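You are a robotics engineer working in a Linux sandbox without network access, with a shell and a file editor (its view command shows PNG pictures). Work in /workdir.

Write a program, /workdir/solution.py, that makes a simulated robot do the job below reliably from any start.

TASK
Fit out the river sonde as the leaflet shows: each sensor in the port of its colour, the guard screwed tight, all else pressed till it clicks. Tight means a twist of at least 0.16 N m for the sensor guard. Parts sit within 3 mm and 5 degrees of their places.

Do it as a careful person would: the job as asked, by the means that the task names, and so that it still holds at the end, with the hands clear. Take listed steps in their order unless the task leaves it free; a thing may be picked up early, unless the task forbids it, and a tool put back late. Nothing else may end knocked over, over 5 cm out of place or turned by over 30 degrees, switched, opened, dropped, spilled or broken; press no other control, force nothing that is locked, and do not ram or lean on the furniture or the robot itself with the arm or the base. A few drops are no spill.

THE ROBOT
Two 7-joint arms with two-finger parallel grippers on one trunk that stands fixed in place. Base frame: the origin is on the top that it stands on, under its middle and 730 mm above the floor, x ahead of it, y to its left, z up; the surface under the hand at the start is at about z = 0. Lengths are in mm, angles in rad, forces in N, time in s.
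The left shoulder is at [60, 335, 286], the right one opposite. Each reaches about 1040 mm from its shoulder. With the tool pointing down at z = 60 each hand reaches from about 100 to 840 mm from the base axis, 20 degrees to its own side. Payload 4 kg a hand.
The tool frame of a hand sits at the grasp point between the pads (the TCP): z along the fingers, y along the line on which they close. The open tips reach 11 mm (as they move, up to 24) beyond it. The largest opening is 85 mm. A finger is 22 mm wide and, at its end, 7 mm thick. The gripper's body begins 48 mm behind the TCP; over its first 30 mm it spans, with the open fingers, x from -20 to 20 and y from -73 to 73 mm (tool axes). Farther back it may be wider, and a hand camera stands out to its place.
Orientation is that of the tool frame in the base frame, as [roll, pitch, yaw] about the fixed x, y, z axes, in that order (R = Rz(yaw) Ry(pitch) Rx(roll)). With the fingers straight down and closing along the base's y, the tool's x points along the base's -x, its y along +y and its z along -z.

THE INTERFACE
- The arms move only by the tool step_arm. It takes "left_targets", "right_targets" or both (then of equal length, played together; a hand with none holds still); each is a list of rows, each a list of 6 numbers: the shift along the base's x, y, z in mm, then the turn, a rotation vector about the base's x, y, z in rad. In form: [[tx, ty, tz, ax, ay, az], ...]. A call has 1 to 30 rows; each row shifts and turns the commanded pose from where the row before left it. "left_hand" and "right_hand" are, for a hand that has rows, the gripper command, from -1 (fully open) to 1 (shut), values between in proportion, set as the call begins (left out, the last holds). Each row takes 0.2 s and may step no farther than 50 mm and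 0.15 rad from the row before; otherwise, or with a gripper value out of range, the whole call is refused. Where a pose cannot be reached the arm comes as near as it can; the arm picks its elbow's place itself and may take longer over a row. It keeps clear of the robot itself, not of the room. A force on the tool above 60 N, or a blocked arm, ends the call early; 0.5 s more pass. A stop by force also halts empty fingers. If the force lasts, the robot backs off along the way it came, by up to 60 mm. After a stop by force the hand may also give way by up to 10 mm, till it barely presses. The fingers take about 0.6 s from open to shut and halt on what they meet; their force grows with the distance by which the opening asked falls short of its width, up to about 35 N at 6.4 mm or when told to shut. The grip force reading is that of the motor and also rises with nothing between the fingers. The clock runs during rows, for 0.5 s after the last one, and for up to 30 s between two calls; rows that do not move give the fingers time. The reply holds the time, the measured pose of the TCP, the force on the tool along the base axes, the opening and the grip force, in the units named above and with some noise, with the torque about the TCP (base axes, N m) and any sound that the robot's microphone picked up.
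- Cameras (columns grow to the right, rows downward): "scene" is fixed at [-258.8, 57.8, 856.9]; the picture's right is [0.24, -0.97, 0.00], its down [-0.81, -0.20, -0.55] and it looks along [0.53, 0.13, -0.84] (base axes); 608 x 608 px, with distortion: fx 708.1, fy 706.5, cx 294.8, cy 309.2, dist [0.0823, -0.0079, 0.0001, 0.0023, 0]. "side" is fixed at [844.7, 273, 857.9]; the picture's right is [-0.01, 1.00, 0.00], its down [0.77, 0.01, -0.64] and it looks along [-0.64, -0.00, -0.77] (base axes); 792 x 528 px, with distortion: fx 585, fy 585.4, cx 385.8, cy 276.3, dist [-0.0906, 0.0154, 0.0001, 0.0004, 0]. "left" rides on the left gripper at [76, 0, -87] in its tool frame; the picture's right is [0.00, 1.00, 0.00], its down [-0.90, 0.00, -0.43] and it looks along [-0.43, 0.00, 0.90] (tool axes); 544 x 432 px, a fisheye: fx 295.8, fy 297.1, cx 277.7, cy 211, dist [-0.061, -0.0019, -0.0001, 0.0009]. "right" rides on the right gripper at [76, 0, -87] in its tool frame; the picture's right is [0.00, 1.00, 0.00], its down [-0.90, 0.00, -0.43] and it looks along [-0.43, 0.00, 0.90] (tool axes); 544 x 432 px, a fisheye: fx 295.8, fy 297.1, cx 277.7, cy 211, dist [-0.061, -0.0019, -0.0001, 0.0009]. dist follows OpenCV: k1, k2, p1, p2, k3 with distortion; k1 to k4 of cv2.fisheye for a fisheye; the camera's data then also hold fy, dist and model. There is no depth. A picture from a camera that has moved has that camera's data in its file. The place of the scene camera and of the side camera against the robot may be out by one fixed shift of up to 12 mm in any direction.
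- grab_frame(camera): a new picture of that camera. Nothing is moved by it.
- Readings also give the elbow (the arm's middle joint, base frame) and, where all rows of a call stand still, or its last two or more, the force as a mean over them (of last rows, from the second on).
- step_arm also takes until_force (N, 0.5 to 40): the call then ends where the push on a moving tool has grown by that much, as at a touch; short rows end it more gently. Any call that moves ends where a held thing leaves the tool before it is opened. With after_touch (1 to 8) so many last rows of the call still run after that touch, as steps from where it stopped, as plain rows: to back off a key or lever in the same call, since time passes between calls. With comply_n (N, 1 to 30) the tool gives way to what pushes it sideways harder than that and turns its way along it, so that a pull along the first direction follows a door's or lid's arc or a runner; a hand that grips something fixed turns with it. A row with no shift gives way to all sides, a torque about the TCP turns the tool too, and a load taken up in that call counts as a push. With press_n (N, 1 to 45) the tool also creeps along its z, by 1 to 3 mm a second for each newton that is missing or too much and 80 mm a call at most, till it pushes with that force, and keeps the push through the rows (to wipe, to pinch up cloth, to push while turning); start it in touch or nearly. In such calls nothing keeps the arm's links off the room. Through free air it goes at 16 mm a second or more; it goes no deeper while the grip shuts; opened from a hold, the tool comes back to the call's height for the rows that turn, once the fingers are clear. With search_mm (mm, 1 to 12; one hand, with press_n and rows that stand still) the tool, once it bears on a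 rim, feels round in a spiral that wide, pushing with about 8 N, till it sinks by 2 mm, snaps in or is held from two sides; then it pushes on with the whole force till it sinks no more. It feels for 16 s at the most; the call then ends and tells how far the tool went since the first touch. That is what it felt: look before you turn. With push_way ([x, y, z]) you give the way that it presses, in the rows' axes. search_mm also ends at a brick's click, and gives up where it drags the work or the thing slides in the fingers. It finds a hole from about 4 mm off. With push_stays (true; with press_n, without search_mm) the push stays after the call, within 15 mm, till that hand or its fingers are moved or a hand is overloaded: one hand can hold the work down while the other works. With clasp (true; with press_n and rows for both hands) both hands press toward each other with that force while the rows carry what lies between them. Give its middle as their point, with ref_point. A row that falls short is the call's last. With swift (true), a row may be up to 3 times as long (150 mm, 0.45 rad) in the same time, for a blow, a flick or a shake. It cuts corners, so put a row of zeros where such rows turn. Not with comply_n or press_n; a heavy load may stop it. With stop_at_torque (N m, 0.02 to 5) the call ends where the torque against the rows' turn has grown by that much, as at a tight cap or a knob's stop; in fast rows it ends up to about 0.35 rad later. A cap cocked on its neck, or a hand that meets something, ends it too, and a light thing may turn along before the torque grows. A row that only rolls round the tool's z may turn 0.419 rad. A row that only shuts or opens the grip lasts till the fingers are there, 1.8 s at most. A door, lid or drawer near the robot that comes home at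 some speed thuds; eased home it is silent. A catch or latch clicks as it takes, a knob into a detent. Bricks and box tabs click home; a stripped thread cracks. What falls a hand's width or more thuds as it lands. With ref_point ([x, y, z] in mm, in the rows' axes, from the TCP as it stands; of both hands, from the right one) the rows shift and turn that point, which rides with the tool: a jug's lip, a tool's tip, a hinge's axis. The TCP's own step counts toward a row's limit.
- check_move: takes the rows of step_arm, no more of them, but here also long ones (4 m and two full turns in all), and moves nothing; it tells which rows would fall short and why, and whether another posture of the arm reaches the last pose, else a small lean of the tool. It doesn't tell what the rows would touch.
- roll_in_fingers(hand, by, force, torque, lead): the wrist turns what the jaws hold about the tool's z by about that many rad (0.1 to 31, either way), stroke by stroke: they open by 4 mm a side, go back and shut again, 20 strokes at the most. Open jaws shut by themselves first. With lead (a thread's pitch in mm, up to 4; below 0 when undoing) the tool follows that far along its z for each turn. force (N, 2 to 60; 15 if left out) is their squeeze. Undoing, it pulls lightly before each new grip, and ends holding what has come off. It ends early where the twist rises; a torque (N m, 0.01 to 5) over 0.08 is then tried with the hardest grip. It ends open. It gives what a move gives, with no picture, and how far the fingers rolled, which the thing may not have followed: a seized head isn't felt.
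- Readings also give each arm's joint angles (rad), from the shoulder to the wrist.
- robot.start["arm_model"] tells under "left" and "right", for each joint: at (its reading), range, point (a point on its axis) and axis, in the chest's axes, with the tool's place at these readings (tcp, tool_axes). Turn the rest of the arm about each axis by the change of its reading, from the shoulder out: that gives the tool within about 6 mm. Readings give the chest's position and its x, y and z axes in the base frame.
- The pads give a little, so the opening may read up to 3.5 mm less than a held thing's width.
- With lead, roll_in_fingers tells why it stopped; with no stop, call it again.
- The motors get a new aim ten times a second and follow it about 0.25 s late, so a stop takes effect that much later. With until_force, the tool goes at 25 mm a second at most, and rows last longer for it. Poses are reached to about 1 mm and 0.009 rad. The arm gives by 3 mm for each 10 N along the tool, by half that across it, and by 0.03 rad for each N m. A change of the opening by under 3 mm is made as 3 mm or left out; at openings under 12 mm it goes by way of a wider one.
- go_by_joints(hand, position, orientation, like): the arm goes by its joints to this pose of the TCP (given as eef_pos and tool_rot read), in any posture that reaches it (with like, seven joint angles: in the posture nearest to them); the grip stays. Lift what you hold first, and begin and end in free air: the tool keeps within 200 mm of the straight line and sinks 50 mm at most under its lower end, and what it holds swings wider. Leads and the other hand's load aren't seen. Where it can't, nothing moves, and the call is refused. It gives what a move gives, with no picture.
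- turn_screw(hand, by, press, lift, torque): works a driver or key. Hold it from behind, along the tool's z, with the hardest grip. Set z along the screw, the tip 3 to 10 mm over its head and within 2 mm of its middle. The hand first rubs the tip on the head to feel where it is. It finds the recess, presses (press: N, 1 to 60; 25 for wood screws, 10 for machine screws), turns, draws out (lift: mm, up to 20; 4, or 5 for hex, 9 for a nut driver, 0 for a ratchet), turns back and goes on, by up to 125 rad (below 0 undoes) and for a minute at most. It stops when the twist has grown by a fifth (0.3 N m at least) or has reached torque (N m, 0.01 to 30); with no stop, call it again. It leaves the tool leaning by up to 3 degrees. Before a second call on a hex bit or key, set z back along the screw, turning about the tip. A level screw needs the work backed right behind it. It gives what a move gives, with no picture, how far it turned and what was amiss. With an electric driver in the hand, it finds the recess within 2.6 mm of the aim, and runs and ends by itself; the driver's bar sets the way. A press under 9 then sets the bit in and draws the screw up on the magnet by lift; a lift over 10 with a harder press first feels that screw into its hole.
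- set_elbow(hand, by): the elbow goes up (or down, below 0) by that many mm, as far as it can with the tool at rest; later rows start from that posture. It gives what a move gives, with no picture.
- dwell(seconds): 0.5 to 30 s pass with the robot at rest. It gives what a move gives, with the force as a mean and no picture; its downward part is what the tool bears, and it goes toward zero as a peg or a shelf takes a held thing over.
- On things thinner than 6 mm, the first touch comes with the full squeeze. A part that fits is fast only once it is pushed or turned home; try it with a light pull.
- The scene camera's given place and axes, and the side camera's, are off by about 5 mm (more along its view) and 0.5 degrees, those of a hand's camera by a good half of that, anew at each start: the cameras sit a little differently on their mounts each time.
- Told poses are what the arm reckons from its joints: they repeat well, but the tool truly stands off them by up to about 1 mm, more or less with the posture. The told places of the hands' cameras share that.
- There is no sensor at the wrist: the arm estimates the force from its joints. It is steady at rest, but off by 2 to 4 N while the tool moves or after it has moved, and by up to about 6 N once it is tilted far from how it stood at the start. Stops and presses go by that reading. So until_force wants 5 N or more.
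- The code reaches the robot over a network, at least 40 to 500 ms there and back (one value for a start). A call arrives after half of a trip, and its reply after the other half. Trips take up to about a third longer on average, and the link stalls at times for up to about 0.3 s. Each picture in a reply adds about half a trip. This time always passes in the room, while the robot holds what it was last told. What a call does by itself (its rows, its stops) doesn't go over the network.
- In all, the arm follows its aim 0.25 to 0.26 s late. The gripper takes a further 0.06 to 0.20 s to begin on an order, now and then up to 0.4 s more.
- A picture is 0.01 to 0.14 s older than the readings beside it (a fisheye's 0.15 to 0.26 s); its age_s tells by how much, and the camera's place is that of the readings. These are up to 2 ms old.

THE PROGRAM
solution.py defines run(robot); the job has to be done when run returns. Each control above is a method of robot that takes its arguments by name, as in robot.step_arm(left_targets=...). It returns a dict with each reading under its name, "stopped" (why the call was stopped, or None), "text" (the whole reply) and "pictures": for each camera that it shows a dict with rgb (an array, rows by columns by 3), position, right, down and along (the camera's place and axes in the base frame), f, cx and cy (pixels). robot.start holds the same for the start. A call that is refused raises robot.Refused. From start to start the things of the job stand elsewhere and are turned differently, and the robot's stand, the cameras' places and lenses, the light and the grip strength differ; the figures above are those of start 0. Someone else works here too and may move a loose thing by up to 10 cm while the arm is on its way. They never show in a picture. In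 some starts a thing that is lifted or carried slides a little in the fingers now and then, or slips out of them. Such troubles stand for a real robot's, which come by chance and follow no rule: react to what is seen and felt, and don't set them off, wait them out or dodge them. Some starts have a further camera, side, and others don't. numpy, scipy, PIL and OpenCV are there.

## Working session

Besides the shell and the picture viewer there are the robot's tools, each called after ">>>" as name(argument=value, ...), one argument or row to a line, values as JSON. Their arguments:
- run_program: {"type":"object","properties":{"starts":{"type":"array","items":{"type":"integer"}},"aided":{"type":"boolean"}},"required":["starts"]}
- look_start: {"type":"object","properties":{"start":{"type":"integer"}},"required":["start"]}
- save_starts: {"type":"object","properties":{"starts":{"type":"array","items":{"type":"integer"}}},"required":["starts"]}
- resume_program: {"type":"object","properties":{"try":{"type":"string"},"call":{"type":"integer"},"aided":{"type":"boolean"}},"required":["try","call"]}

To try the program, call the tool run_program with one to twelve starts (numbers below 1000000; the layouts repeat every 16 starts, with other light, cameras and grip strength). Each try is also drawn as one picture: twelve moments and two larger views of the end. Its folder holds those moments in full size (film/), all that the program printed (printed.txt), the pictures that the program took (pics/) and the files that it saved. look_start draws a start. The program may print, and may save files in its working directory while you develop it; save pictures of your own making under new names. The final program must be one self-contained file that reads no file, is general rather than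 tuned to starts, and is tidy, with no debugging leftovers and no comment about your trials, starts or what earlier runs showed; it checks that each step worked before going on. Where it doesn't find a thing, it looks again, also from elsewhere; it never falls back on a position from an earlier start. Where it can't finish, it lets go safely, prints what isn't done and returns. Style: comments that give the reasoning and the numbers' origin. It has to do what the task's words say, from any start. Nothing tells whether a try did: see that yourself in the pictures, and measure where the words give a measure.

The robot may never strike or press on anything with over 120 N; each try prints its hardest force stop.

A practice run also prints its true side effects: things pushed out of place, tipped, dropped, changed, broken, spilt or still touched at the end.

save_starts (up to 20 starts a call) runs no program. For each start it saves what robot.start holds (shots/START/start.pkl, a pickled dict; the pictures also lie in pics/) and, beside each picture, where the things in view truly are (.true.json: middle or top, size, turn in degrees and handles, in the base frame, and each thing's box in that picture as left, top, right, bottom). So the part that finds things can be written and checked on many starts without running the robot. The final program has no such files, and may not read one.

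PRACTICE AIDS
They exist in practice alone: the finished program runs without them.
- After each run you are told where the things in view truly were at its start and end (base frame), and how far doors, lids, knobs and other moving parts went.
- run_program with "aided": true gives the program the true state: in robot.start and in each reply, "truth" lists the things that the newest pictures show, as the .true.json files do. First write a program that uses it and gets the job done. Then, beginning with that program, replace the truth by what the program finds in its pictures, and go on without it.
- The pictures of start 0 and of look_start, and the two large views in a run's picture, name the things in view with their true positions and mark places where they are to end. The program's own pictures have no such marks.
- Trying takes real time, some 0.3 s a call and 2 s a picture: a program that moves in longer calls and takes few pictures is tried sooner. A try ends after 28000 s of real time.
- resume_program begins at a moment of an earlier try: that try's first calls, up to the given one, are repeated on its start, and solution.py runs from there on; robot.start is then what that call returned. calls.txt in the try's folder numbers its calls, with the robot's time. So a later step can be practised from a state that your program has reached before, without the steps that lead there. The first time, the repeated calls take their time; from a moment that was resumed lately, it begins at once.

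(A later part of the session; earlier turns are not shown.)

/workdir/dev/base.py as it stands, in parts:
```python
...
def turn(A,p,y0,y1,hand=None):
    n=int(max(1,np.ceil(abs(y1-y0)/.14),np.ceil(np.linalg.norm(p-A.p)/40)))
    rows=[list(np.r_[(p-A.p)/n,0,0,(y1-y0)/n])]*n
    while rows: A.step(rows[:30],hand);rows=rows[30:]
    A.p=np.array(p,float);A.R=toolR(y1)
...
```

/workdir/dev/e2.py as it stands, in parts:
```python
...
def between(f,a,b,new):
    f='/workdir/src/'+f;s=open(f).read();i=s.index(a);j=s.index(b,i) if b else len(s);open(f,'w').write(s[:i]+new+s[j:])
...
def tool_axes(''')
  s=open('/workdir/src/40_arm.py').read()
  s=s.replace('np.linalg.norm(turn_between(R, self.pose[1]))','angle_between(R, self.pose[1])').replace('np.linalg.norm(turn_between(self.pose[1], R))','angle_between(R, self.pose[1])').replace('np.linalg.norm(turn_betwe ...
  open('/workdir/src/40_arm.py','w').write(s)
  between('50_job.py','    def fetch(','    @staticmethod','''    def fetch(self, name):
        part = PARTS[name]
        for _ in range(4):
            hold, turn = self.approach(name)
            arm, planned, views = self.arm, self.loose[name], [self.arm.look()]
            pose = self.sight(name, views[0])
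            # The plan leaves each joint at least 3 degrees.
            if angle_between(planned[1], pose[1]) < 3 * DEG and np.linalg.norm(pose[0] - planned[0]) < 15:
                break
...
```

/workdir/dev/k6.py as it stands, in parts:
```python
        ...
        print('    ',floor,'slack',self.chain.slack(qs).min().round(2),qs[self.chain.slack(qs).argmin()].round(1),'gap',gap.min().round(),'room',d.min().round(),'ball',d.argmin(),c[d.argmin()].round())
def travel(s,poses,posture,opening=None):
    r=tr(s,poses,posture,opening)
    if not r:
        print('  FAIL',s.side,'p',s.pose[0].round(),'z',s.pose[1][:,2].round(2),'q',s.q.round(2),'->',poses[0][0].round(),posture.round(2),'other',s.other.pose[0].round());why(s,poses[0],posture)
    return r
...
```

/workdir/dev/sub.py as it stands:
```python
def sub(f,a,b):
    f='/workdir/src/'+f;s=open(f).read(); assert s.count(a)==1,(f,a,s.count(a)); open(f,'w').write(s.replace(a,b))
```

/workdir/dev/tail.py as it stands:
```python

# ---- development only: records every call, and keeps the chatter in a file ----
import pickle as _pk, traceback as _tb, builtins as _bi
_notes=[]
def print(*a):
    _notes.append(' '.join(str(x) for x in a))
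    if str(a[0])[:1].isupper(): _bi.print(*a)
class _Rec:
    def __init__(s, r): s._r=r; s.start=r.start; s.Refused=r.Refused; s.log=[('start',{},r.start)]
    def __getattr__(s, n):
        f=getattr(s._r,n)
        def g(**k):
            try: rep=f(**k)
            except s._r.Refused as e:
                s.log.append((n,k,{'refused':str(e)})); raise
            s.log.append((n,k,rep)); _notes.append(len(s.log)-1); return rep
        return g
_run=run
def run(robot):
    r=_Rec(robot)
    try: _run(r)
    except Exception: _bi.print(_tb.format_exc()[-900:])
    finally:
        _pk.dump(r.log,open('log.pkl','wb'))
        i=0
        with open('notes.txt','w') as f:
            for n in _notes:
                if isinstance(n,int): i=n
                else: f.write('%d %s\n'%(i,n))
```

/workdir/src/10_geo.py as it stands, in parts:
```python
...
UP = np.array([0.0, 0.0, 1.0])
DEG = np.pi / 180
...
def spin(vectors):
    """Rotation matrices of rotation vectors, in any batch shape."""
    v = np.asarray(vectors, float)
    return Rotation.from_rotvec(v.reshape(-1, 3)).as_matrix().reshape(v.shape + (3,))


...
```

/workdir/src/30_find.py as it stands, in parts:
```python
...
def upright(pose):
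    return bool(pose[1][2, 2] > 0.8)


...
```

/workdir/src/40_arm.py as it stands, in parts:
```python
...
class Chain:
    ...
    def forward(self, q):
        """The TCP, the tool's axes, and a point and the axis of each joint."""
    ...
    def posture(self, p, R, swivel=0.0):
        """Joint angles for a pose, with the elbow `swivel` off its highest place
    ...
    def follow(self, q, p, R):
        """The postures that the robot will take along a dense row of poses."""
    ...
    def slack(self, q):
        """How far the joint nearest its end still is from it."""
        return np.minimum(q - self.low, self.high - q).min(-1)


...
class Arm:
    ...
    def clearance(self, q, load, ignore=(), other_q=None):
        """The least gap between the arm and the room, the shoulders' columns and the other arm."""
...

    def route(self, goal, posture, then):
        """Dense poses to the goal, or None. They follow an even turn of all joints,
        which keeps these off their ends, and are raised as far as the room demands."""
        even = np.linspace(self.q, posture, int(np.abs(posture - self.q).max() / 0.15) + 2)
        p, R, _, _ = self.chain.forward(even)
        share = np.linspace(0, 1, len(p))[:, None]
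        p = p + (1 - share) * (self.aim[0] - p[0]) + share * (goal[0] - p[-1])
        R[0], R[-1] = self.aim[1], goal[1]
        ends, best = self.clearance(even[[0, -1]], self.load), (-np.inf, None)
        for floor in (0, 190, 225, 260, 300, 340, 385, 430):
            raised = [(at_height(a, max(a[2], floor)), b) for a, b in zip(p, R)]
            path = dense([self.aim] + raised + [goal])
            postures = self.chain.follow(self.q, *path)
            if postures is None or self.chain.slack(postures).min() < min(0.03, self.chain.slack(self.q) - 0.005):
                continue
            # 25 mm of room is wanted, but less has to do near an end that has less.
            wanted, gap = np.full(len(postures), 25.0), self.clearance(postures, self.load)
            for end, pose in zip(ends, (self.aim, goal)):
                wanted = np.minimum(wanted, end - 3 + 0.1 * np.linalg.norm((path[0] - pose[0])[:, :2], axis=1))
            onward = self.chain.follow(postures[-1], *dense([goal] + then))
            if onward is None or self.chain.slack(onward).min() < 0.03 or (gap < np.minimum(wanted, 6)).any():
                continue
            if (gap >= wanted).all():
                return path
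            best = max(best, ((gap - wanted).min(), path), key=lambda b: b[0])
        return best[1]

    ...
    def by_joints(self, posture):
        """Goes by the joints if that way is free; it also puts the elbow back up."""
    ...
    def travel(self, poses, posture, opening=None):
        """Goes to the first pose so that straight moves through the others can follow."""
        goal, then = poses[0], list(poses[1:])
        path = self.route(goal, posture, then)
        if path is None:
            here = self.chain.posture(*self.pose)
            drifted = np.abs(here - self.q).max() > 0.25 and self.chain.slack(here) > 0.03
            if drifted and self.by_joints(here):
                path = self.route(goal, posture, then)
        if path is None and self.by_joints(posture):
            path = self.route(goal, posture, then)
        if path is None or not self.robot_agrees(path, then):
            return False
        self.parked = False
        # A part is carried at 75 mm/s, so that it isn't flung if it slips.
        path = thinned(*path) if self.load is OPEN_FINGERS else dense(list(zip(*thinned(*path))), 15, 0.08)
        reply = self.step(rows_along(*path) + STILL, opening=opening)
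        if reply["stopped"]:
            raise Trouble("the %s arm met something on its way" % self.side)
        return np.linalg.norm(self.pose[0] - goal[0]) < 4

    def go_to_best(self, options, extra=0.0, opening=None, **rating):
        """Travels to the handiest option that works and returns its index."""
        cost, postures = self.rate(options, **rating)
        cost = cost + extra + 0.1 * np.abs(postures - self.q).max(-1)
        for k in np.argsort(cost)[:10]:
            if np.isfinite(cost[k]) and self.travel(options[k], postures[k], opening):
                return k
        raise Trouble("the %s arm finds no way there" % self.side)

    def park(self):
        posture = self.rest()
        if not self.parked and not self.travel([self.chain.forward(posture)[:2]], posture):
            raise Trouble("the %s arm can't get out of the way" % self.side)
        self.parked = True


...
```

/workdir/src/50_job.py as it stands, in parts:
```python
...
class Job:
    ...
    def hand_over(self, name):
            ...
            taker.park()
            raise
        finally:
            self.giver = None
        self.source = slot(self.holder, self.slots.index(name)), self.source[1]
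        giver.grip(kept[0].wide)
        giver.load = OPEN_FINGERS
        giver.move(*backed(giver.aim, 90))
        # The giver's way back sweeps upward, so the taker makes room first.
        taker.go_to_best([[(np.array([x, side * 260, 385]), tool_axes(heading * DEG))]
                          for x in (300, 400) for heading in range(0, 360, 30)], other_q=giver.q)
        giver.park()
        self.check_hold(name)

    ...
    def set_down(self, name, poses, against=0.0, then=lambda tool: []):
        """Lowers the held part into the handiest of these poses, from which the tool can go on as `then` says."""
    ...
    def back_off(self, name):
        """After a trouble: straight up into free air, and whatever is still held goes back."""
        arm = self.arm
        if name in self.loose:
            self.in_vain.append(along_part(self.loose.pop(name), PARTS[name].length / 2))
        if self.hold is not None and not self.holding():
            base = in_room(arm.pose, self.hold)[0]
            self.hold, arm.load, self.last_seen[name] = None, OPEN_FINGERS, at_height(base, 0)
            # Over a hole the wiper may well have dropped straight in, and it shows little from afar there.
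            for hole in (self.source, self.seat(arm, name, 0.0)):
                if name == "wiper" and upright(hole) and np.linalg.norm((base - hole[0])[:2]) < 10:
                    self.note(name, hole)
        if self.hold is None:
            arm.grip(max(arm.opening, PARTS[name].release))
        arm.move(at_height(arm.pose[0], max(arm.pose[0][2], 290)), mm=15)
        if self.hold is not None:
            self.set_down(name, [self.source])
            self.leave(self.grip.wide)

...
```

```bash
cd /workdir/dev; export OMP_NUM_THREADS=1; python3 - <<'E'
from sub import sub
from e2 import between
sub('40_arm.py','''    def route(self, goal, posture, then):
        """Dense poses to the goal, or None. They follow an even turn of all joints,
        which keeps these off their ends, and are raised as far as the room demands."""
        even = np.linspace(self.q, posture, int(np.abs(posture - self.q).max() / 0.15) + 2)
''','''    def route(self, goal, stations, then):
        """Dense poses to the goal, or None. They follow an even turn of all joints through the
        given postures, which keeps these off their ends, and are raised as far as the room demands."""
        even = np.vstack([np.linspace(a, b, int(np.abs(b - a).max() / 0.15) + 2) for a, b in zip([self.q] + stations, stations)])
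''')
between('40_arm.py','    def travel(','        if path is None or not self.robot_agrees','''    def detours(self, posture):
        """The best of many random postures by way of which to get round what blocks the even turn."""
        shifts = np.random.default_rng(0).normal(size=(400, 7)) * [0.5, 0.45, 0.1, 0.5, 0.4, 0.4, 0.1]
        vias = (self.q + posture) / 2 + shifts
        legs = np.concatenate([np.linspace(end + 0 * vias, vias, 9)[2:] for end in (self.q, posture)])
        cost = (np.clip(35 - self.clearance(legs, self.load).min(0), 0, None) / 8 + np.linalg.norm(shifts, axis=1)
                + 10 * (self.chain.slack(vias) < 0.2) + 10 * (vias[:, 3] < 0.5))
        return vias[np.argsort(cost)[:4]]

    def travel(self, poses, posture, opening=None, detour=False):
        """Goes to the first pose so that straight moves through the others can follow."""
        goal, then = poses[0], list(poses[1:])
        if detour:
            path = next(filter(None, (self.route(goal, [via, posture], then) for via in self.detours(posture))), None)
        else:
            path = self.route(goal, [posture], then)
            if path is None:
                here = self.chain.posture(*self.pose)
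                drifted = np.abs(here - self.q).max() > 0.25 and self.chain.slack(here) > 0.03
                if drifted and self.by_joints(here):
                    path = self.route(goal, [posture], then)
            if path is None and self.by_joints(posture):
                path = self.route(goal, [posture], then)
''')
sub('40_arm.py','''        for k in np.argsort(cost)[:10]:
            if np.isfinite(cost[k]) and self.travel(options[k], postures[k], opening):
                return k
''','''        for detour, count in ((False, 6), (True, 4)):
            for k in np.argsort(cost)[:count]:
                if np.isfinite(cost[k]) and self.travel(options[k], postures[k], opening, detour):
                    return k
''')
sub('40_arm.py','''        if not self.parked and not self.travel([self.chain.forward(posture)[:2]], posture):
''','''        if not self.parked and not any(self.travel([self.chain.forward(posture)[:2]], posture, detour=detour)
                                       for detour in (False, True)):
''')
sub('50_job.py','''        # The giver's way back sweeps upward, so the taker makes room first.
        taker.go_to_best([[(np.array([x, side * 260, 385]), tool_axes(heading * DEG))]
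                          for x in (300, 400) for heading in range(0, 360, 30)], other_q=giver.q)
''','')
sub('50_job.py','''            self.set_down(name, [self.source])
''','''            turns = spin(np.arange(0, 360 if upright(self.source) else 1, 30)[:, None] * DEG * UP)
            self.set_down(name, [(self.source[0], self.source[1] @ turn) for turn in turns])
''')
E
sed -i 's/def travel(s,poses,posture,opening=None):/def travel(s,poses,posture,opening=None,detour=False):/; s/r=tr(s,poses,posture,opening)/r=tr(s,poses,posture,opening,detour)/; s/    if not r:/    if not r and detour:/' k6.py
./build.sh dev/tail.py; time WALL=0 FALL=yellow,green,wiper timeout 570 python3 kin.py 0:16 | cut -c1-220
```

```text
0 ok  ye:rArl re:l bl:l gr:rArl wi:rl gu:l si:r t=603 jumps=3 cpu=26 
1 ok  ye:rErl re:r bl:r gr:lr wi:rl gu:l si:l t=506 jumps=2 cpu=27 
2 ok  ye:rl re:r bl:r gr:rErl wi:rAlr gu:l si:l t=611 jumps=5 cpu=30 
3 ok  ye:lElr re:r bl:l gr:lAlr wi:rl gu:l si:l t=579 jumps=4 cpu=27 
4 ok  ye:rl re:r bl:r gr:lr wi:rAlr gu:l si:l t=576 jumps=3 cpu=23 
5 ok  ye:rl re:r bl:r gr:rl wi:rl gu:r si:l t=602 jumps=6 cpu=17 
6 ok  ye:lr re:l bl:l gr:rl wi:rrl gu:l si:r t=577 jumps=2 cpu=14 ['neither arm can take the wiper']
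7 ok  ye:rl re:l bl:l gr:lr wi:rrl gu:l si:l t=534 jumps=3 cpu=17 ['neither arm can take the wiper']
8 ok  ye:lAlr re:r bl:r gr:lr wi:lr gu:l si:r t=583 jumps=3 cpu=21 
9 ok  ye:lAlr re:r bl:r gr:lr wi:FAIL([184.0, 132.0], -55) gu:r si:l t=753 jumps=4 cpu=51 ['neither arm can take the wiper', 'neither arm can take the wiper', 'neither arm can take the wiper', 'neither arm can take the w
10 ok  ye:rElr re:r bl:r gr:rl wi:lr gu:r si:l t=590 jumps=3 cpu=19 
11 ok  ye:rl re:r bl:r gr:lr wi:rl gu:l si:l t=534 jumps=4 cpu=16 
12 ok  ye:lAlr re:r bl:r gr:rErl wi:FAIL([103.0, 22.0], -64) gu:l si:l t=769 jumps=3 cpu=57 ['neither arm can take the wiper', 'neither arm can take the wiper', 'neither arm can take the wiper', 'neither arm can take the
13 ok  ye:rl re:r bl:r gr:rl wi:lAlr gu:r si:r t=533 jumps=3 cpu=26 
14 ok  ye:rl re:r bl:r gr:rErl wi:rl gu:l si:l t=546 jumps=4 cpu=21 
15 ok  ye:lElr re:r bl:r gr:rl wi:lr gu:r si:l t=552 jumps=6 cpu=18 
real	3m31.662s
user	6m47.799s
sys	0m1.748s
```

```bash
cd /workdir && ls dev dev/versions src runs | head -120 && wc -l src/*.py && cat dev/build.sh dev/mkdrop.sh
```

```text
dev:
am1.py
base.py
build.sh
cam0.py
drop.py
e1.py
e2.py
e3.py
e4.py
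e5.py
e6.py
eps.py
exp.py
fake.py
fdata.pkl
fdata.py
fit0.py
gdata.pkl
gdata.py
k2.py
k3.py
k4.py
k5.py
k6.py
kin.py
kin0.py
kin1.py
kin1000.txt
lay.py
layouts.pkl
leaf.png
lib0.py
logs.py
mkdrop.sh
o.png
off.py
parts.png
replay.py
s.txt
sc0.png
sc1.png
sc2.png
sc3.png
sdata.pkl
slips.py
sub.py
summ.py
t1.py
t10.py
t11.py
t12.py
t13.py
t14.py
t15.py
t16.py
t17.py
t18.py
t19.py
t2.py
t20.py
t21.py
t22.py
t23.py
t24.py
t25.py
t26.py
t27.py
t3.py
t4.py
t5.py
t6.py
t7.py
t8.py
t9.py
tail.py
versions

dev/versions:
013.py
014.py
014b.py
015.py
017.py
022.py

runs:
002_start1
003_start1
004_start1
005_start1
006_start1
007_start1
008_start1
009_start1
010_start1
011_start0
011_start1
011_start10
011_start11
011_start2
011_start3
011_start4
011_start5
011_start6
011_start7
011_start8
011_start9
012_start12
012_start13
012_start14
012_start15
013_start1
013_start5
014_start16
014_start17
014_start18
014_start19
014_start20
014_start21
  115 src/10_geo.py
  217 src/20_view.py
  282 src/30_find.py
  425 src/40_arm.py
  838 src/50_job.py
 1877 total
#!/bin/bash
# build.sh [extra files]: solution.py from the parts
cd /workdir; cat src/*.py "$@" > solution.py; python3 -m py_compile solution.py
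#!/bin/bash
# mkdrop.sh name name ...
cd /workdir; L=$(python3 -c "import sys;print(sys.argv[1:])" "$@"); sed "s/DROPLIST/$L/" dev/drop.py > /tmp/drop_x.py; dev/build.sh dev/tail.py /tmp/drop_x.py
```

```bash
cd /workdir && cat src/10_geo.py src/20_view.py
```

```text
import itertools
from collections import namedtuple

import cv2
import numpy as np
from scipy.ndimage import gaussian_filter, gaussian_filter1d, map_coordinates
from scipy.optimize import least_squares
from scipy.spatial.distance import cdist
from scipy.spatial.transform import Rotation

# --------------------------------------------------------------------------
# Sizes in mm, measured on the parts with the hand cameras and by touch. The
# bench top is z = 0.
# --------------------------------------------------------------------------
COLOURS = ("yellow", "red", "blue", "green")   # leaflet, steps 2 and 3
FACE_Z = 83.0             # the sonde's face, which carries the ports
PORT_R = 15.56            # from the sonde's axis to a coloured port: they form a 22 mm square
RING_R, RING_Z = 7.0, 84.0   # outer radius and top of a port's coloured ring
PORT_DEPTH = 10.0         # a pin's tip sinks this far when it is home
PLATE_Z, PLATE_HALF = 12.0, (48.5, 58.0)   # the plate under the sonde
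CLAMP_R, CLAMP_Z, LUG_REACH = 38.0, 40.0, 52.0
HOLDER_Z, HOLDER_HALF = 37.0, (98.0, 22.0)
HOLDER_FLOOR = 7.0        # bottom of the holder's holes
HOLDER_PITCH = 40.0
SENSOR_LEN, SENSOR_R = 80.0, 6.0
SLEEVE = (28.8, 74.9)     # the coloured sleeve, from the pin's tip; the black cap follows
WIPER_LEN, HUB_R, SHAFT_R = 102.0, 7.0, 4.0
BRUSH_LOW, BRUSH_TOP, BRUSH_REACH, BRUSH_WIDTH = 87.0, 91.0, 21.0, 6.0    # the arm that carries its brush
WIPER_SLOPE = 0.039       # rad: lying, it rests on its hub and on its thinner pin
WIPER_SAG = 0.023         # rad: the brush's weight tips the wiper that way as far as its hole allows
GUARD_LEN, GUARD_R, RIB_R = 122.0, 29.0, 29.5   # the ribs on its bands make its outline
THREAD_BAND, TOP_BAND = 30.0, 24.0   # the guard's closed ends: the longer one is threaded
GUARD_REST_Z = 74.0       # its foot when it lies on the start of the thread
GUARD_HOME_Z = 68.0       # and on the sonde's shoulder, three turns later
THREAD_PITCH = 2.0
SINKER_R, SINKER_H, SPIGOT_H = 29.0, 25.0, 7.5
SINKER_FACE_R, SPIGOT_FACE_R = 25.0, 23.0     # its flat faces, within their chamfers
LEAFLET_W, LEAFLET_H, LEAFLET_LEAN, LEAFLET_DEPTH = 420.0, 265.0, 0.5, 193.0

# The trunk: a foot, a plate on it and a pole that leans back; (end, end, radius).
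TRUNK = (((0, 0, 0), (0, 0, 60), 50), ((-75, 0, 100), (45, 0, 100), 38),
         ((0, 0, 105), (-225, 0, 1000), 28))

UP = np.array([0.0, 0.0, 1.0])
DEG = np.pi / 180


class Trouble(Exception):
    """A step went wrong in a way that a fresh look and another try may mend."""


def unit(v):
    v = np.asarray(v, float)
    return v / np.maximum(np.linalg.norm(v, axis=-1, keepdims=True), 1e-9)


def wrap(angle):
    return (angle + np.pi) % (2 * np.pi) - np.pi


def level(angle):
    """The level unit vector(s) at this bearing."""
    return np.stack([np.cos(angle), np.sin(angle), 0 * np.asarray(angle, float)], -1)


def bearing(v):
    return np.arctan2(v[1], v[0])


def at_height(p, z):
    return np.array([p[0], p[1], z], float)


def spin(vectors):
    """Rotation matrices of rotation vectors, in any batch shape."""
    v = np.asarray(vectors, float)
    return Rotation.from_rotvec(v.reshape(-1, 3)).as_matrix().reshape(v.shape + (3,))


def turn_between(a, b):
    """The rotation vector(s), in base axes, from orientation a to b."""
    m = b @ np.swapaxes(a, -1, -2)
    return Rotation.from_matrix(m.reshape(-1, 3, 3)).as_rotvec().reshape(m.shape[:-1])


def angle_between(a, b):
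    return np.linalg.norm(turn_between(a, b))


def tool_axes(heading, lean=0.0):
    """Fingers down and closing level; the camera looks toward `heading`, and
    the fingers lean that way by `lean` (at 90 degrees the camera is beneath)."""
    return spin(UP * heading) @ spin([0, -lean, 0]) @ np.diag([-1.0, 1.0, -1.0])


def in_hand(tool, pose):
    """A pose (place, axes) as seen in the tool's axes."""
    return tool[1].T @ (pose[0] - tool[0]), tool[1].T @ pose[1]


def in_room(tool, hold):
    return tool[0] + tool[1] @ hold[0], tool[1] @ hold[1]


def across(axis):
    """Two unit vectors square to the axis and to each other."""
    a = unit(np.cross(axis, UP if abs(axis[2]) < 0.9 else [1.0, 0, 0]))
    return a, np.cross(axis, a)


def to_segment(points, a, b):
    a, d = np.asarray(a, float), np.subtract(b, a, dtype=float)
    t = np.clip((points - a) @ d / max(d @ d, 1e-9), 0, 1)
    return np.linalg.norm(points - a - t[..., None] * d, axis=-1)


# --------------------------------------------------------------------------
# Pictures. Only the hand cameras are used: they can be taken to wherever a
# thing is, and their errors are those of the arm that has to reach it.
# --------------------------------------------------------------------------
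CAMERA = np.array([76.0, 0.0, -87.0])     # in tool axes
# Half of the open gripper's outline, with a margin, in focal lengths from the picture's middle.
GRIPPER_OUTLINE = np.array([[0, 0.52], [0.21, 0.52], [0.34, 0.46], [0.28, 0.3], [0.28, 0.1], [0.43, 0.1],
                            [0.57, 0.27], [0.74, 0.29], [1.0, 0.55], [1.0, 0.8], [0, 0.8]])
# Where the four colours lie on the colour wheel once the bench is balanced to grey.
HUES = {"red": 0 * DEG, "yellow": 45 * DEG, "green": 136 * DEG, "blue": -134 * DEG}
WHEEL = np.array([[2, -1, -1] / np.sqrt(6), [0, 1, -1] / np.sqrt(2)])


# Features: each takes pixels in units of the bench's colour.
def light(rgb):
    return rgb.mean(-1)


def dark(rgb):
    """1 for black plastic, 0 for the bench even in shadow (over 0.7 of its usual light)."""
    return np.clip((0.72 - light(rgb)) / 0.3, 0, 1)


def cream(rgb):
    """Paper and the wiper's head are lighter and yellower than anything grey."""
    return np.log(light(rgb) + 0.05) + 3 * (rgb[..., 0] - rgb[..., 2]) / (light(rgb) + 0.15)


def grain(rgb):
    """Steel is lighter than the bench from one side and darker from another, so only the
    direction of its edges is used: the cosine and sine of twice the angle across them."""
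    dy, dx = np.gradient(cv2.GaussianBlur(np.log(light(rgb) + 0.05), (0, 0), 0.8))
    return np.stack([dx * dx - dy * dy, 2 * dx * dy], -1) / (dx * dx + dy * dy + 0.012 ** 2)[..., None]


def tinted(colour):
    """Linear in the pixel, so that a blurred edge stays where it is."""
    way = level(HUES[colour])[:2] @ WHEEL
    return lambda rgb: rgb @ way


def coloured(colour):
    """1 for this colour, 0 for grey and for hues over 34 degrees away."""
    def feature(rgb):
        along, aside = (rgb @ (level(HUES[colour] + k * np.pi / 2)[:2] @ WHEEL) for k in (0, 1))
        return np.clip((along - 1.5 * np.abs(aside)) / (light(rgb) + 0.15) / 0.35, 0, 1)
    return feature


# What makes an edge: a feature, its least fall per pixel, and whether a rise will do as well.
Edge = namedtuple("Edge", "feature least either_way", defaults=[False])


class View:
    """A hand camera's picture, and the way between places and pixels."""

    def __init__(self, picture, arm):
        # The picture's own place wanders by a millimetre against the tool's, so
        # the camera is taken to ride rigidly on the tool as that is read.
        self.arm, self.tool = arm, arm.pose
        self.told_place, self.told_axes = in_room(self.tool, arm.camera)
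        self.f = np.array([picture["f"], picture["fy"]])
        self.middle = np.array([picture["cx"], picture["cy"]])
        self.dist = picture["dist"]
        rgb = np.asarray(picture["rgb"], np.float32)
        self.clear = np.zeros(rgb.shape[:2], np.uint8)
        cv2.circle(self.clear, tuple(self.middle.astype(int).tolist()), int(0.96 * self.f[0]), 1, -1)
        for side in (1, -1):
            cv2.fillPoly(self.clear, [(GRIPPER_OUTLINE * [side, 1] * self.f + self.middle).astype(np.int32)], 0)
        self.rgb = rgb / np.maximum(np.median(rgb[self.clear > 0], axis=0), 1)

    @property
    def place(self):
        return self.told_place + self.told_axes @ self.arm.mount[:3]

    def pixels(self, points):
        q = (np.asarray(points, float) - self.place) @ (self.told_axes @ spin(self.arm.mount[3:]))
        r = np.hypot(q[..., 0], q[..., 1]) + 1e-9
        angle = np.minimum(np.arctan2(r, q[..., 2]), 1.6)
        radius = angle * np.polyval(list(self.dist[::-1]) + [1], angle ** 2)
        return q[..., :2] * (radius / r)[..., None] * self.f + self.middle

    def at(self, pixels, picture=None):
        """The colours, or a feature's values, at rows and columns of pixels, and whether each is in the clear."""
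        u, v = np.moveaxis(pixels.astype(np.float32), -1, 0)
        return (cv2.remap(self.rgb if picture is None else picture, u, v, cv2.INTER_LINEAR, borderMode=cv2.BORDER_REPLICATE),
                cv2.remap(self.clear, u, v, cv2.INTER_NEAREST) > 0)

    def hide(self, points):
        """Strikes the convex body with these points on its outline off the picture."""
        pixels = self.pixels(points).reshape(-1, 2)
        pixels = pixels[np.linalg.norm((pixels - self.middle) / self.f, axis=1) < 1.25]
        if len(pixels) > 2:
            cv2.fillConvexPoly(self.clear, cv2.convexHull(pixels.astype(np.int32)), 0)

    def hide_ball(self, centre, radius):
        self.hide(circle(centre, unit(centre - self.place), radius, 12)[0])

    def edges(self, edge, points, outward, reach):
        """Searches up to `reach` pixels across an outline for the steepest fall of a
        feature: the pixels found, the ways searched and where there was an edge."""
        start = self.pixels(points)
        way = unit(self.pixels(points + 0.2 * outward) - start)
        steps = np.arange(-reach - 2, reach + 2.01, 0.25)
        line, beside = start[:, None] + steps[:, None] * way[:, None], way[:, None, ::-1] * [1, -1]
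        profile = edge.feature(np.mean([self.at(line + k * beside)[0] for k in (-1, 0, 1)], axis=0))
        fall = -4 * gaussian_filter1d(profile, 3, axis=1, order=1, mode="nearest")
        fall = np.abs(fall) if edge.either_way else fall
        rows, k = np.arange(len(start)), 8 + fall[:, 8:-8].argmax(1)
        before, peak, after = fall[rows, k - 1], fall[rows, k], fall[rows, k + 1]
        shift = steps[k] + 0.25 * np.clip(0.5 * (before - after) / np.minimum(before - 2 * peak + after, -1e-9), -1, 1)
        inside = ((start > 3) & (start < np.array(self.clear.shape[::-1]) - 4)).all(1)
        return start + shift[:, None] * way, way, inside & (peak > edge.least) & (peak >= np.maximum(before, after))


# Outlines: points, and at each a way that leads out of the region.
def circle(centre, axis, radius, n=36):
    a, b = across(axis)
    angles = np.linspace(0, 2 * np.pi, n, endpoint=False)[:, None]
    radial = np.cos(angles) * a + np.sin(angles) * b
    return centre + radius * radial, radial


def facing(eye, base, axis, radius, share):
    """Ways out from a cylinder's axis to the side that the eye sees; a share of 1 or -1 gives its edges."""
    to_eye = eye - base - ((eye - base) @ axis) * axis
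    angles = np.arccos(min(radius / np.linalg.norm(to_eye), 0.99)) * np.asarray(share, float)[:, None]
    return np.cos(angles) * unit(to_eye) + np.sin(angles) * np.cross(axis, unit(to_eye))


def flanks(eye, base, axis, radius, low, high, n=14):
    radial = np.repeat(facing(eye, base, axis, radius, [-1, 1]), n, axis=0)
    return base + np.tile(np.linspace(low, high, n), 2)[:, None] * axis + radius * radial, radial


def arc(eye, base, axis, radius, height, outward, n=11, far=False):
    """The near (or far) half of a cylinder's rim; the region ends there along outward * axis."""
    radial = facing(eye, base, axis, radius, np.linspace(-0.7, 0.7, n)) * (-1 if far else 1)
    return base + height * axis + radius * radial, np.tile(outward * axis, (n, 1))


def line(a, b, outward, n=8):
    return np.linspace(a, b, n), np.tile(outward, (n, 1))


def fit(outlines, spread, reaches):
    """Moves a model's outlines onto the edges in the pictures. outlines(x) lists
    (view, edge, points, ways out); x is expected to be zero, give or take
    `spread`. Returns x and the share of the outlines that lies on an edge."""
    spread = np.asarray(spread, float)
    x = np.zeros(len(spread))
    for reach in reaches:
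        found = [view.edges(*outline, reach) for view, *outline in outlines(x)]
        pixels, ways, sharp = (np.concatenate(column) for column in zip(*found))

        def gaps(x):
            model = np.vstack([view.pixels(points) for view, _, points, _ in outlines(x)])
            return ((model - pixels) * ways).sum(1)

        def costs(x):
            # Neighbouring points share their errors, so each counts as good to a
            # pixel only, and one that has found some other edge counts for little.
            gap = gaps(x)[sharp]
            return np.r_[gap / (1 + (gap / (0.3 * reach)) ** 2) ** 0.35, x / spread]

        x = least_squares(costs, x, x_scale=spread, max_nfev=12).x
    return x, np.mean(sharp & (np.abs(gaps(x)) < 1))


class Area:
    """A grid over the bench, on which the views vote for a thing's place."""

    def __init__(self, views, middle=(320, 60), reach=(420, 560), margin=0, cell=2.0):
        """A thing's middle is sought within `reach`; the grid goes on by `margin` for the rest of it."""
        self.views, self.cell = views, cell
        x, y = np.meshgrid(*(np.arange(-r - margin, r + margin, cell) for r in np.broadcast_to(reach, 2)))
        self.points = np.stack([x + middle[0], y + middle[1], 0 * x], -1)
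        self.free = (np.abs(np.stack([x, y], -1)) <= reach).all(-1)
        self.seen = {}

    def layer(self, feature, z):
        """A feature at this height, averaged over the views. Only what truly is at that
        height coincides in all of them; a lone witness among several counts for less."""
        if z not in self.seen:
            self.seen[z] = [view.at(view.pixels(self.points + z * UP)) for view in self.views]
        total = sum((feature(rgb).T * clear.T).T for rgb, clear in self.seen[z])
        count = sum(clear.astype(np.float32) for _, clear in self.seen[z])
        return (total.T / np.maximum(count, min(len(self.views), 1.5)).T).T.astype(np.float32)

    def match(self, stencils, angles=(0.0,), blur=2.0):
        """The score, place and angle at which the stencils gather the most.
        Each is a layer, followed by pairs of points and their weight in all."""
        best = (-np.inf, None, None)
        for angle in angles:
            score = 0
            for layer, *parts in stencils:
                points = np.vstack([points for points, _ in parts])
                weights = np.concatenate([np.ones(len(points)) * weight / len(points) for points, weight in parts])
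                cells = np.round(points @ spin(UP * angle).T / self.cell).astype(int)
                half = np.abs(cells).max(0)
                kernel = np.zeros((2 * half[1] + 1, 2 * half[0] + 1), np.float32)
                np.add.at(kernel, (cells[:, 1] + half[1], cells[:, 0] + half[0]), weights)
                score = score + cv2.filter2D(layer, -1, kernel, borderType=cv2.BORDER_CONSTANT)
            score = np.where(self.free, cv2.GaussianBlur(score, (0, 0), blur / self.cell), -1)
            k = np.unravel_index(score.argmax(), score.shape)
            best = max(best, (float(score[k]), self.points[k], angle), key=lambda b: b[0])
        return best


def patch(xs, ys):
    return np.array([(x, y, 0.0) for x in xs for y in ys])


def ring(radius, n=12):
    return circle(np.zeros(3), UP, radius, n)[0]
```

```bash
cd /workdir && cat src/30_find.py
```

```text
# --------------------------------------------------------------------------
# Finding things. A part's pose is (base, axes): the base is the middle of the
# end that goes on first, z runs from there along the part, and the wiper's x
# is the way its brush points. A search gives a score, 1 at the very best, and
# a rough pose; a fit makes that exact.
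# --------------------------------------------------------------------------
# The ports as the leaflet shows them from above, by their bearing from the way the brush points.
PORT_BEARINGS = {"red": 45 * DEG, "blue": 135 * DEG, "green": -135 * DEG, "yellow": -45 * DEG}
ORIGIN = np.zeros(3)


def port(sonde, name):
    middle, angle = sonde
    return middle + (PORT_R * level(angle + PORT_BEARINGS[name]) if name in COLOURS else 0)


def pointing(axis):
    """The axes of a part whose top is that way; its y is level."""
    return spin(UP * bearing(axis)) @ spin([0, np.arccos(np.clip(axis[2], -1, 1)), 0])


def upright(pose):
    return bool(pose[1][2, 2] > 0.8)


def along_part(pose, mm):
    return pose[0] + mm * pose[1][:, 2]


def end_for_end(pose, length):
    return along_part(pose, length), pose[1] @ np.diag([1.0, -1, -1])


def slot(holder, k):
    """The holder has four holes for sensors and then a narrower one for the wiper."""
    middle, angle = holder
    return at_height(middle + (k - 2) * HOLDER_PITCH * level(angle), HOLDER_FLOOR)


def search_leaflet(area, facing_angle):
    """By its outline: paper within, none before its lower edge or past its slanted sides."""
    def paper(z):
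        return np.clip(area.layer(cream, z), -0.1, 0.45)

    along, half = np.arange(-200, 201, 4), LEAFLET_W / 2
    stencils = [(paper(2.0), (patch([4, 8], along), 1.2), (patch([-6, -10], along), -1.2))]
    for z in (20.0, 60.0, 100.0, 140.0):
        stencils.append((paper(z), (patch([LEAFLET_LEAN * z], [6 - half, half - 6]), 0.25),
                         (patch([LEAFLET_LEAN * z], [-10 - half, half + 10]), -0.25)))
    score, foot, angle = area.match(stencils, facing_angle + np.arange(-44, 45, 2) * DEG, blur=3)
    return score, (foot, level(angle))


def search_sonde(area):
    stencils = [(area.layer(coloured(c), RING_Z), (port((ORIGIN, 0.0), c) + ring(RING_R - 2), 0.25)) for c in COLOURS]
    score, middle, angle = area.match(stencils, np.arange(-180, 180, 10) * DEG)
    return score, (middle + RING_Z * UP, angle)


def sleeve_layer(area, colour, z=HOLDER_FLOOR):
    return np.mean([area.layer(coloured(colour), z + s) for s in (40.0, 54.0, 68.0)], axis=0)


def search_holder(area, filled):
    """By its five holes. A sensor shows a sleeve from the side and a black cap from
    above, the wiper a cream head, and an empty hole is a black dot."""
    sleeves = np.max([sleeve_layer(area, colour) for colour in COLOURS], axis=0)
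    caps, holes = area.layer(dark, HOLDER_FLOOR + SENSOR_LEN), area.layer(dark, HOLDER_Z)
    head = np.clip(area.layer(cream, HOLDER_FLOOR + WIPER_LEN), -0.2, 0.6)
    stencils = []
    for layer, slots, within, around in ((sleeves, [k for k in range(4) if filled[k]], 0.2, -0.1),
                                         (caps, [k for k in range(4) if filled[k]], 0.12, -0.12),
                                         (head, [4] if filled[4] else [], 0.2, -0.2),
                                         (holes, [k for k in range(5) if not filled[k]], 0.2, -0.2)):
        centres = [at_height(slot((ORIGIN, 0.0), k), 0) for k in slots]
        if centres:
            stencils.append((layer, *[(c + ring(2.5), within) for c in centres],
                             *[(c + ring(12), around) for c in centres]))
    score, middle, angle = area.match(stencils, np.arange(-180, 180, 4) * DEG)
    return score, (middle, angle)


def sort_sensors(area, holder):
    """Which colour stands in which of the holder's holes."""
    near = [np.linalg.norm((area.points - slot(holder, k))[..., :2], axis=-1) < 8 for k in range(4)]
    votes = {colour: [layer[cells].mean() for cells in near]
             for colour in COLOURS for layer in [sleeve_layer(area, colour)]}
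    return list(max(itertools.permutations(COLOURS), key=lambda order: sum(votes[c][k] for k, c in enumerate(order))))


def search_sensor(area, colour, z):
    """Upright, with its base at this height."""
    sleeve, cap = sleeve_layer(area, colour, z), area.layer(dark, z + SENSOR_LEN)
    score, place, _ = area.match([(sleeve, (ring(4), 0.7)), (cap, (ring(4), 0.3), (ring(9), -0.3))], blur=1)
    return score, (place + z * UP, np.eye(3))


def search_wiper(area, z):
    """Upright: a cream disc with a cream arm, and grey beside them."""
    hub, brush = (np.clip(area.layer(cream, z + s), -0.2, 0.7) for s in (WIPER_LEN, BRUSH_TOP))
    stencils = [(hub, (ring(4.5), 0.7), (ring(10), -0.7)),
                (brush, (patch(range(10, 21), [-1, 1]), 0.5), (patch(range(10, 21), [-6, 6]), -0.5))]
    score, place, angle = area.match(stencils, np.arange(-180, 180, 6) * DEG, blur=1)
    axes = spin(UP * angle) @ spin([0, WIPER_SAG * (z < HOLDER_Z), 0])
    return score, (place + (z + WIPER_LEN) * UP - WIPER_LEN * axes[:, 2], axes)


def search_guard(area):
    """Lying on the bench: a black oblong with light all round. Its ends are told apart later."""
    along, aside = np.arange(-56, 57, 4), np.arange(-24, 25, 4)
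    stencil = (area.layer(dark, GUARD_R), (patch(along, aside), 1), (patch(along, [-39, -35, 35, 39]), -0.8),
               (patch([-80, -74, 74, 80], aside), -0.4))
    score, middle, angle = area.match([stencil], np.arange(0, 180, 6) * DEG)
    return score, (middle + GUARD_R * UP - GUARD_LEN / 2 * level(angle), pointing(level(angle)))


def search_sinker(area):
    """Upright on the bench: edges square to the radius, all round its face."""
    ways, rim = area.layer(grain, SINKER_H), ring(SINKER_FACE_R, 72)
    double = level(2 * bearing(rim.T))
    score, middle, _ = area.match([(ways[..., k].copy(), (rim, double[:, k])) for k in (0, 1)], blur=1.5)
    return score, (middle, np.eye(3))


def marks_of(name):
    """What a part shows however it lies, as pairs of points: (weight, feature, within, without),
    the feature being higher within by 1. Its z runs along it, its x square to the line of sight."""
    def sides(within, without, low, high):
        zs = np.linspace(low, high, 2 + (high - low) // 16)
        return [np.array([(side * x, 0.0, z) for side in (1, -1) for z in zs]) for x in (within, without)]

    def ends(*pairs):
        return np.array(pairs, float).T[..., None] * UP

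    def hub(rgb):
        return (np.log(rgb.min(-1) + 0.05) + 3 * np.clip(rgb[..., 0] - rgb[..., 2], -0.1, 0.1)) / 0.3

    def steel(rgb):
        return -np.log(light(rgb) + 0.05) / 0.12      # round steel has dark flanks under any light

    if name in COLOURS:
        tint = coloured(name)
        return [(0.55, tint, *sides(2, 11, 33, 71)), (0.25, tint, *ends((33, 23), (71, 81))), (0.2, dark, *ends((78, 21)))]
    if name == "wiper":
        return [(0.25, hub, *sides(3, 12, 96, 98)), (0.25, hub, *ends((97, 108), (92, 78))),
                (0.4, steel, *sides(2.8, 7.5, 14, 72)), (0.1, steel, *ends((14, -8)))]
    if name == "guard":
        return [(0.7, dark, *sides(24, 36, 6, 116)), (0.3, dark, *ends((10, -20), (112, 142)))]
    # The rim of whichever face is up, with the pairs along the edge; a black ring is the guard's or the clamp's.
    rim, radial = circle(SINKER_H * UP, UP, (SINKER_FACE_R + SPIGOT_FACE_R) / 2, 20)
    return [(1.0, grain, rim, rim + np.cross(UP, radial)), (-0.5, dark, (rim + 3 * radial)[::3], SINKER_H * UP[None])]


def search_fallen(views, name, length, place, reach, likely=()):
    """A part in any attitude near a place: random poses, and the likely ones,
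    are bred toward its marks. They are handled as rows of middle and axis."""
    marks, random, n = marks_of(name), np.random.default_rng(0), 40000 if reach < 50 else 200000
    pictures = [{feature: feature(view.rgb) for feature in {mark[1] for mark in marks}} for view in views]

    def scores(poses, blur):
        total, axis = 0, unit(poses[:, 3:])
        for view, picture in zip(views, pictures):
            aside = unit(np.cross(axis, poses[:, :3] - view.place))
            axes = np.stack([aside, np.cross(axis, aside), axis], 1)
            for weight, feature, *pair in marks:
                blurred = cv2.GaussianBlur(picture[feature], (0, 0), blur * view.f[0] / np.linalg.norm(view.place - place))
                pixels = [view.pixels(poses[:, None, :3] + (points - length / 2 * UP) @ axes) for points in pair]
                (within, clear), (without, _) = (view.at(p, blurred) for p in pixels)
                if feature is grain:
                    du, dv = np.moveaxis(unit(pixels[1] - pixels[0]), -1, 0)
                    within, without = within[..., 0] * (dv * dv - du * du), within[..., 1] * 2 * du * dv
                total = total + weight * (np.clip(within - without, -1, 1) * clear).mean(1) / len(views)
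        # Nothing is under the bench, and seen edge-on any straight edge would pass for the sinker.
        total += np.minimum(poses[:, 2] - length / 2 * np.abs(axis[:, 2]), 0) / 20
        return total - (name == "sinker") * (axis[:, 2] < 0.8)

    # Most things come to rest flat and low, but some lean or land on others.
    flat = np.array([0.15, 0.15, 0]) if name == "sinker" else np.array([1, 1, 0.2])
    axis = unit(random.normal(size=(n, 3)) * np.where(random.random((n, 1)) < 0.8, flat, 1) + UP * (name == "sinker"))
    low = length / 2 * np.abs(axis[:, 2]) + (GUARD_R if name == "guard" else 0)
    rise = random.exponential(np.where(random.random(n) < 0.8, 10, 60))
    middle = place + random.uniform(-reach, reach, (n, 3))
    poses = np.c_[middle[:, :2], middle[:, 2] if reach < 50 else low + rise, axis]
    poses = np.vstack([poses] + [np.r_[base + length / 2 * axes[:, 2], axes[:, 2]] for base, axes in likely])
    for scatter, keep in ((5, 2000), (4, 1000), (3, 500), (2, 300), (1.4, 200), (1, 100), (0.6, 100)):
        score = np.concatenate([scores(some, scatter / 2.5) for some in np.array_split(poses, len(poses) // 20000 + 1)])
        best = poses[np.argsort(-score)[:keep]]
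        poses = np.vstack([best] + [best + random.normal(0, scatter, best.shape) / [1, 1, 1, 40, 40, 40] for _ in range(15)])
    axis = unit(best[0, 3:])
    return score.max(), (best[0, :3] - length / 2 * axis, pointing(axis))


def outlines_of(name, view, pose, held):
    """The edges that a part shows to a view."""
    base, (front, side, axis) = pose[0], pose[1].T
    along = (view.place - base) @ axis

    def rod(radius):
        return view.place, base, axis, radius

    if name in COLOURS:
        free = held or not upright(pose)      # else the holder hides the start of its sleeve
        sleeve, low = Edge(tinted(name), 0.015), SLEEVE[0] if free else HOLDER_Z - HOLDER_FLOOR + 4
        lines = [(sleeve, flanks(*rod(SENSOR_R), low + 2, SLEEVE[1] - 2)), (sleeve, arc(*rod(SENSOR_R), SLEEVE[1], 1))]
        lines += [(sleeve, arc(*rod(SENSOR_R), low, -1))] * free
    elif name == "wiper" and (along < BRUSH_LOW or not upright(pose)):
        steel, hub = Edge(light, 0.015, True), Edge(cream, 0.04)
        lines = [(steel, flanks(*rod(SHAFT_R), 14, 78, 12)), (hub, arc(*rod(HUB_R), BRUSH_LOW, -1, far=along < BRUSH_LOW))]
        if not held:
            lines += [(hub, flanks(*rod(HUB_R), BRUSH_TOP + 2, WIPER_LEN - 2, 6)),
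                      (hub, arc(*rod(HUB_R), WIPER_LEN, 1, far=along > WIPER_LEN))]
    elif name == "wiper":
        end = base + BRUSH_LOW * axis + BRUSH_REACH * front
        lines = [(Edge(light, 0.03, True), arc(*rod(HUB_R - 0.5), WIPER_LEN, 1, far=True)),
                 (Edge(light, 0.05), line(end - 2 * side, end + 2 * side, front))]
        for way in (side, -side):
            # Where a side of the brush's arm shows, the outline is its lower edge.
            shows = (view.place - base) @ way > BRUSH_WIDTH / 2
            corner = end + BRUSH_WIDTH / 2 * way + (0 if shows else BRUSH_TOP - BRUSH_LOW) * axis
            lines.append((Edge(light, 0.02, True), line(corner - 8 * front, corner, way, 10)))
    elif name == "guard":
        black = Edge(lambda rgb: -light(rgb), 0.04)
        foot = [flanks(*rod(RIB_R), 3, TOP_BAND - 3, 8), arc(*rod(GUARD_R), 0, -1, 15, far=along < 0)]
        top = [flanks(*rod(RIB_R), GUARD_LEN - TOP_BAND + 3, GUARD_LEN - 3, 8),
               arc(*rod(GUARD_R), GUARD_LEN, 1, 15, far=along > GUARD_LEN)]
        # In the hand, the end away from the camera is behind the gripper.
        lines = [(black, outline) for outline in (foot + top if not held else foot if along < GUARD_LEN / 2 else top)]
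    else:
        steel = Edge(light, 0.008, True)
        height, radius = (SINKER_H, SINKER_FACE_R) if axis[2] > 0 else (0.0, SPIGOT_FACE_R)
        lines = [(steel, circle(base + height * axis, axis, radius, 48)), (steel, arc(*rod(SINKER_R), SPIGOT_H, -1, 15))]
    return [(view, edge, *outline) for edge, outline in lines]


def brush_turn(view, pose):
    """How far the wiper has spun from this pose. Its shaft has edges like those of
    the brush's arm, so the arm is sought by its yellow tint, which holds in shadow."""
    def tint(ys, angle):
        points = (patch(np.arange(12, BRUSH_REACH, 0.5), ys) + BRUSH_TOP * UP) @ (pose[1] @ spin(UP * angle)).T
        rgb = view.at(view.pixels(pose[0] + points[None]))[0]
        return np.mean((light(rgb) - rgb[..., 2]) / (light(rgb) + 0.1))

    return max(np.arange(-40, 41) * DEG, key=lambda a: tint(np.linspace(-2.5, 2.5, 7), a) - tint([-4.5, -3.5, 3.5, 4.5], a))


def fit_part(name, views, pose, pivot, axes, spread, reaches, held=False):
    """Fits a pose that may shift along the given axes and turn round them at the pivot."""
    def moved(x):
        turn = spin(axes @ x[3:])
        return pivot + axes @ x[:3] + turn @ (pose[0] - pivot), turn @ pose[1]

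    x, share = fit(lambda x: [o for view in views for o in outlines_of(name, view, moved(x), held)], spread, reaches)
    return share, moved(x), x


def calibrate(arm, views, sonde):
    """Finds the camera's error on its mount together with the sonde's place, from
    the ports' rings as seen from several sides. Returns the share that fits."""
    def outlines(x):
        arm.mount, arm.sonde = x[:6], (sonde[0] + x[6:9], sonde[1] + x[9])
        return [(view, Edge(tinted(c), 0.02), *circle(port(arm.sonde, c), UP, RING_R + x[10], 16))
                for view in views for c in COLOURS]

    # The mount is said to be off by about 3 mm and 0.3 degrees; the face's height is known.
    x, share = fit(outlines, [3, 3, 4] + [0.3 * DEG] * 3 + [10, 10, 0.3, 10 * DEG, 0.3], (12, 6, 3, 2))
    outlines(x)
    return share


def right_way_round(views, pose):
    """The guard's pose with the longer band at its base. At 27 mm from an end the short
    band has given way to windows, while the long one still looks as it does at 20."""
    base, axis, change = pose[0], pose[1][:, 2], np.zeros(2)
    for view in views:
        surface = base + GUARD_R * facing(view.place, base, axis, GUARD_R, np.linspace(-0.8, 0.8, 49))
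        for k, (end, inward) in enumerate(((0, 1), (GUARD_LEN, -1))):
            band, between = (surface[:, None] + (end + inward * s[:, None]) * axis for s in (np.r_[19:23], np.r_[26:29]))
            band, between = (np.log(light(view.at(view.pixels(p))[0]) + 0.1).mean(1) for p in (band, between))
            change[k] += np.abs(gaussian_filter1d(between - band, 1.0)).mean()
    return pose if change[0] < change[1] else end_for_end(pose, GUARD_LEN)
```

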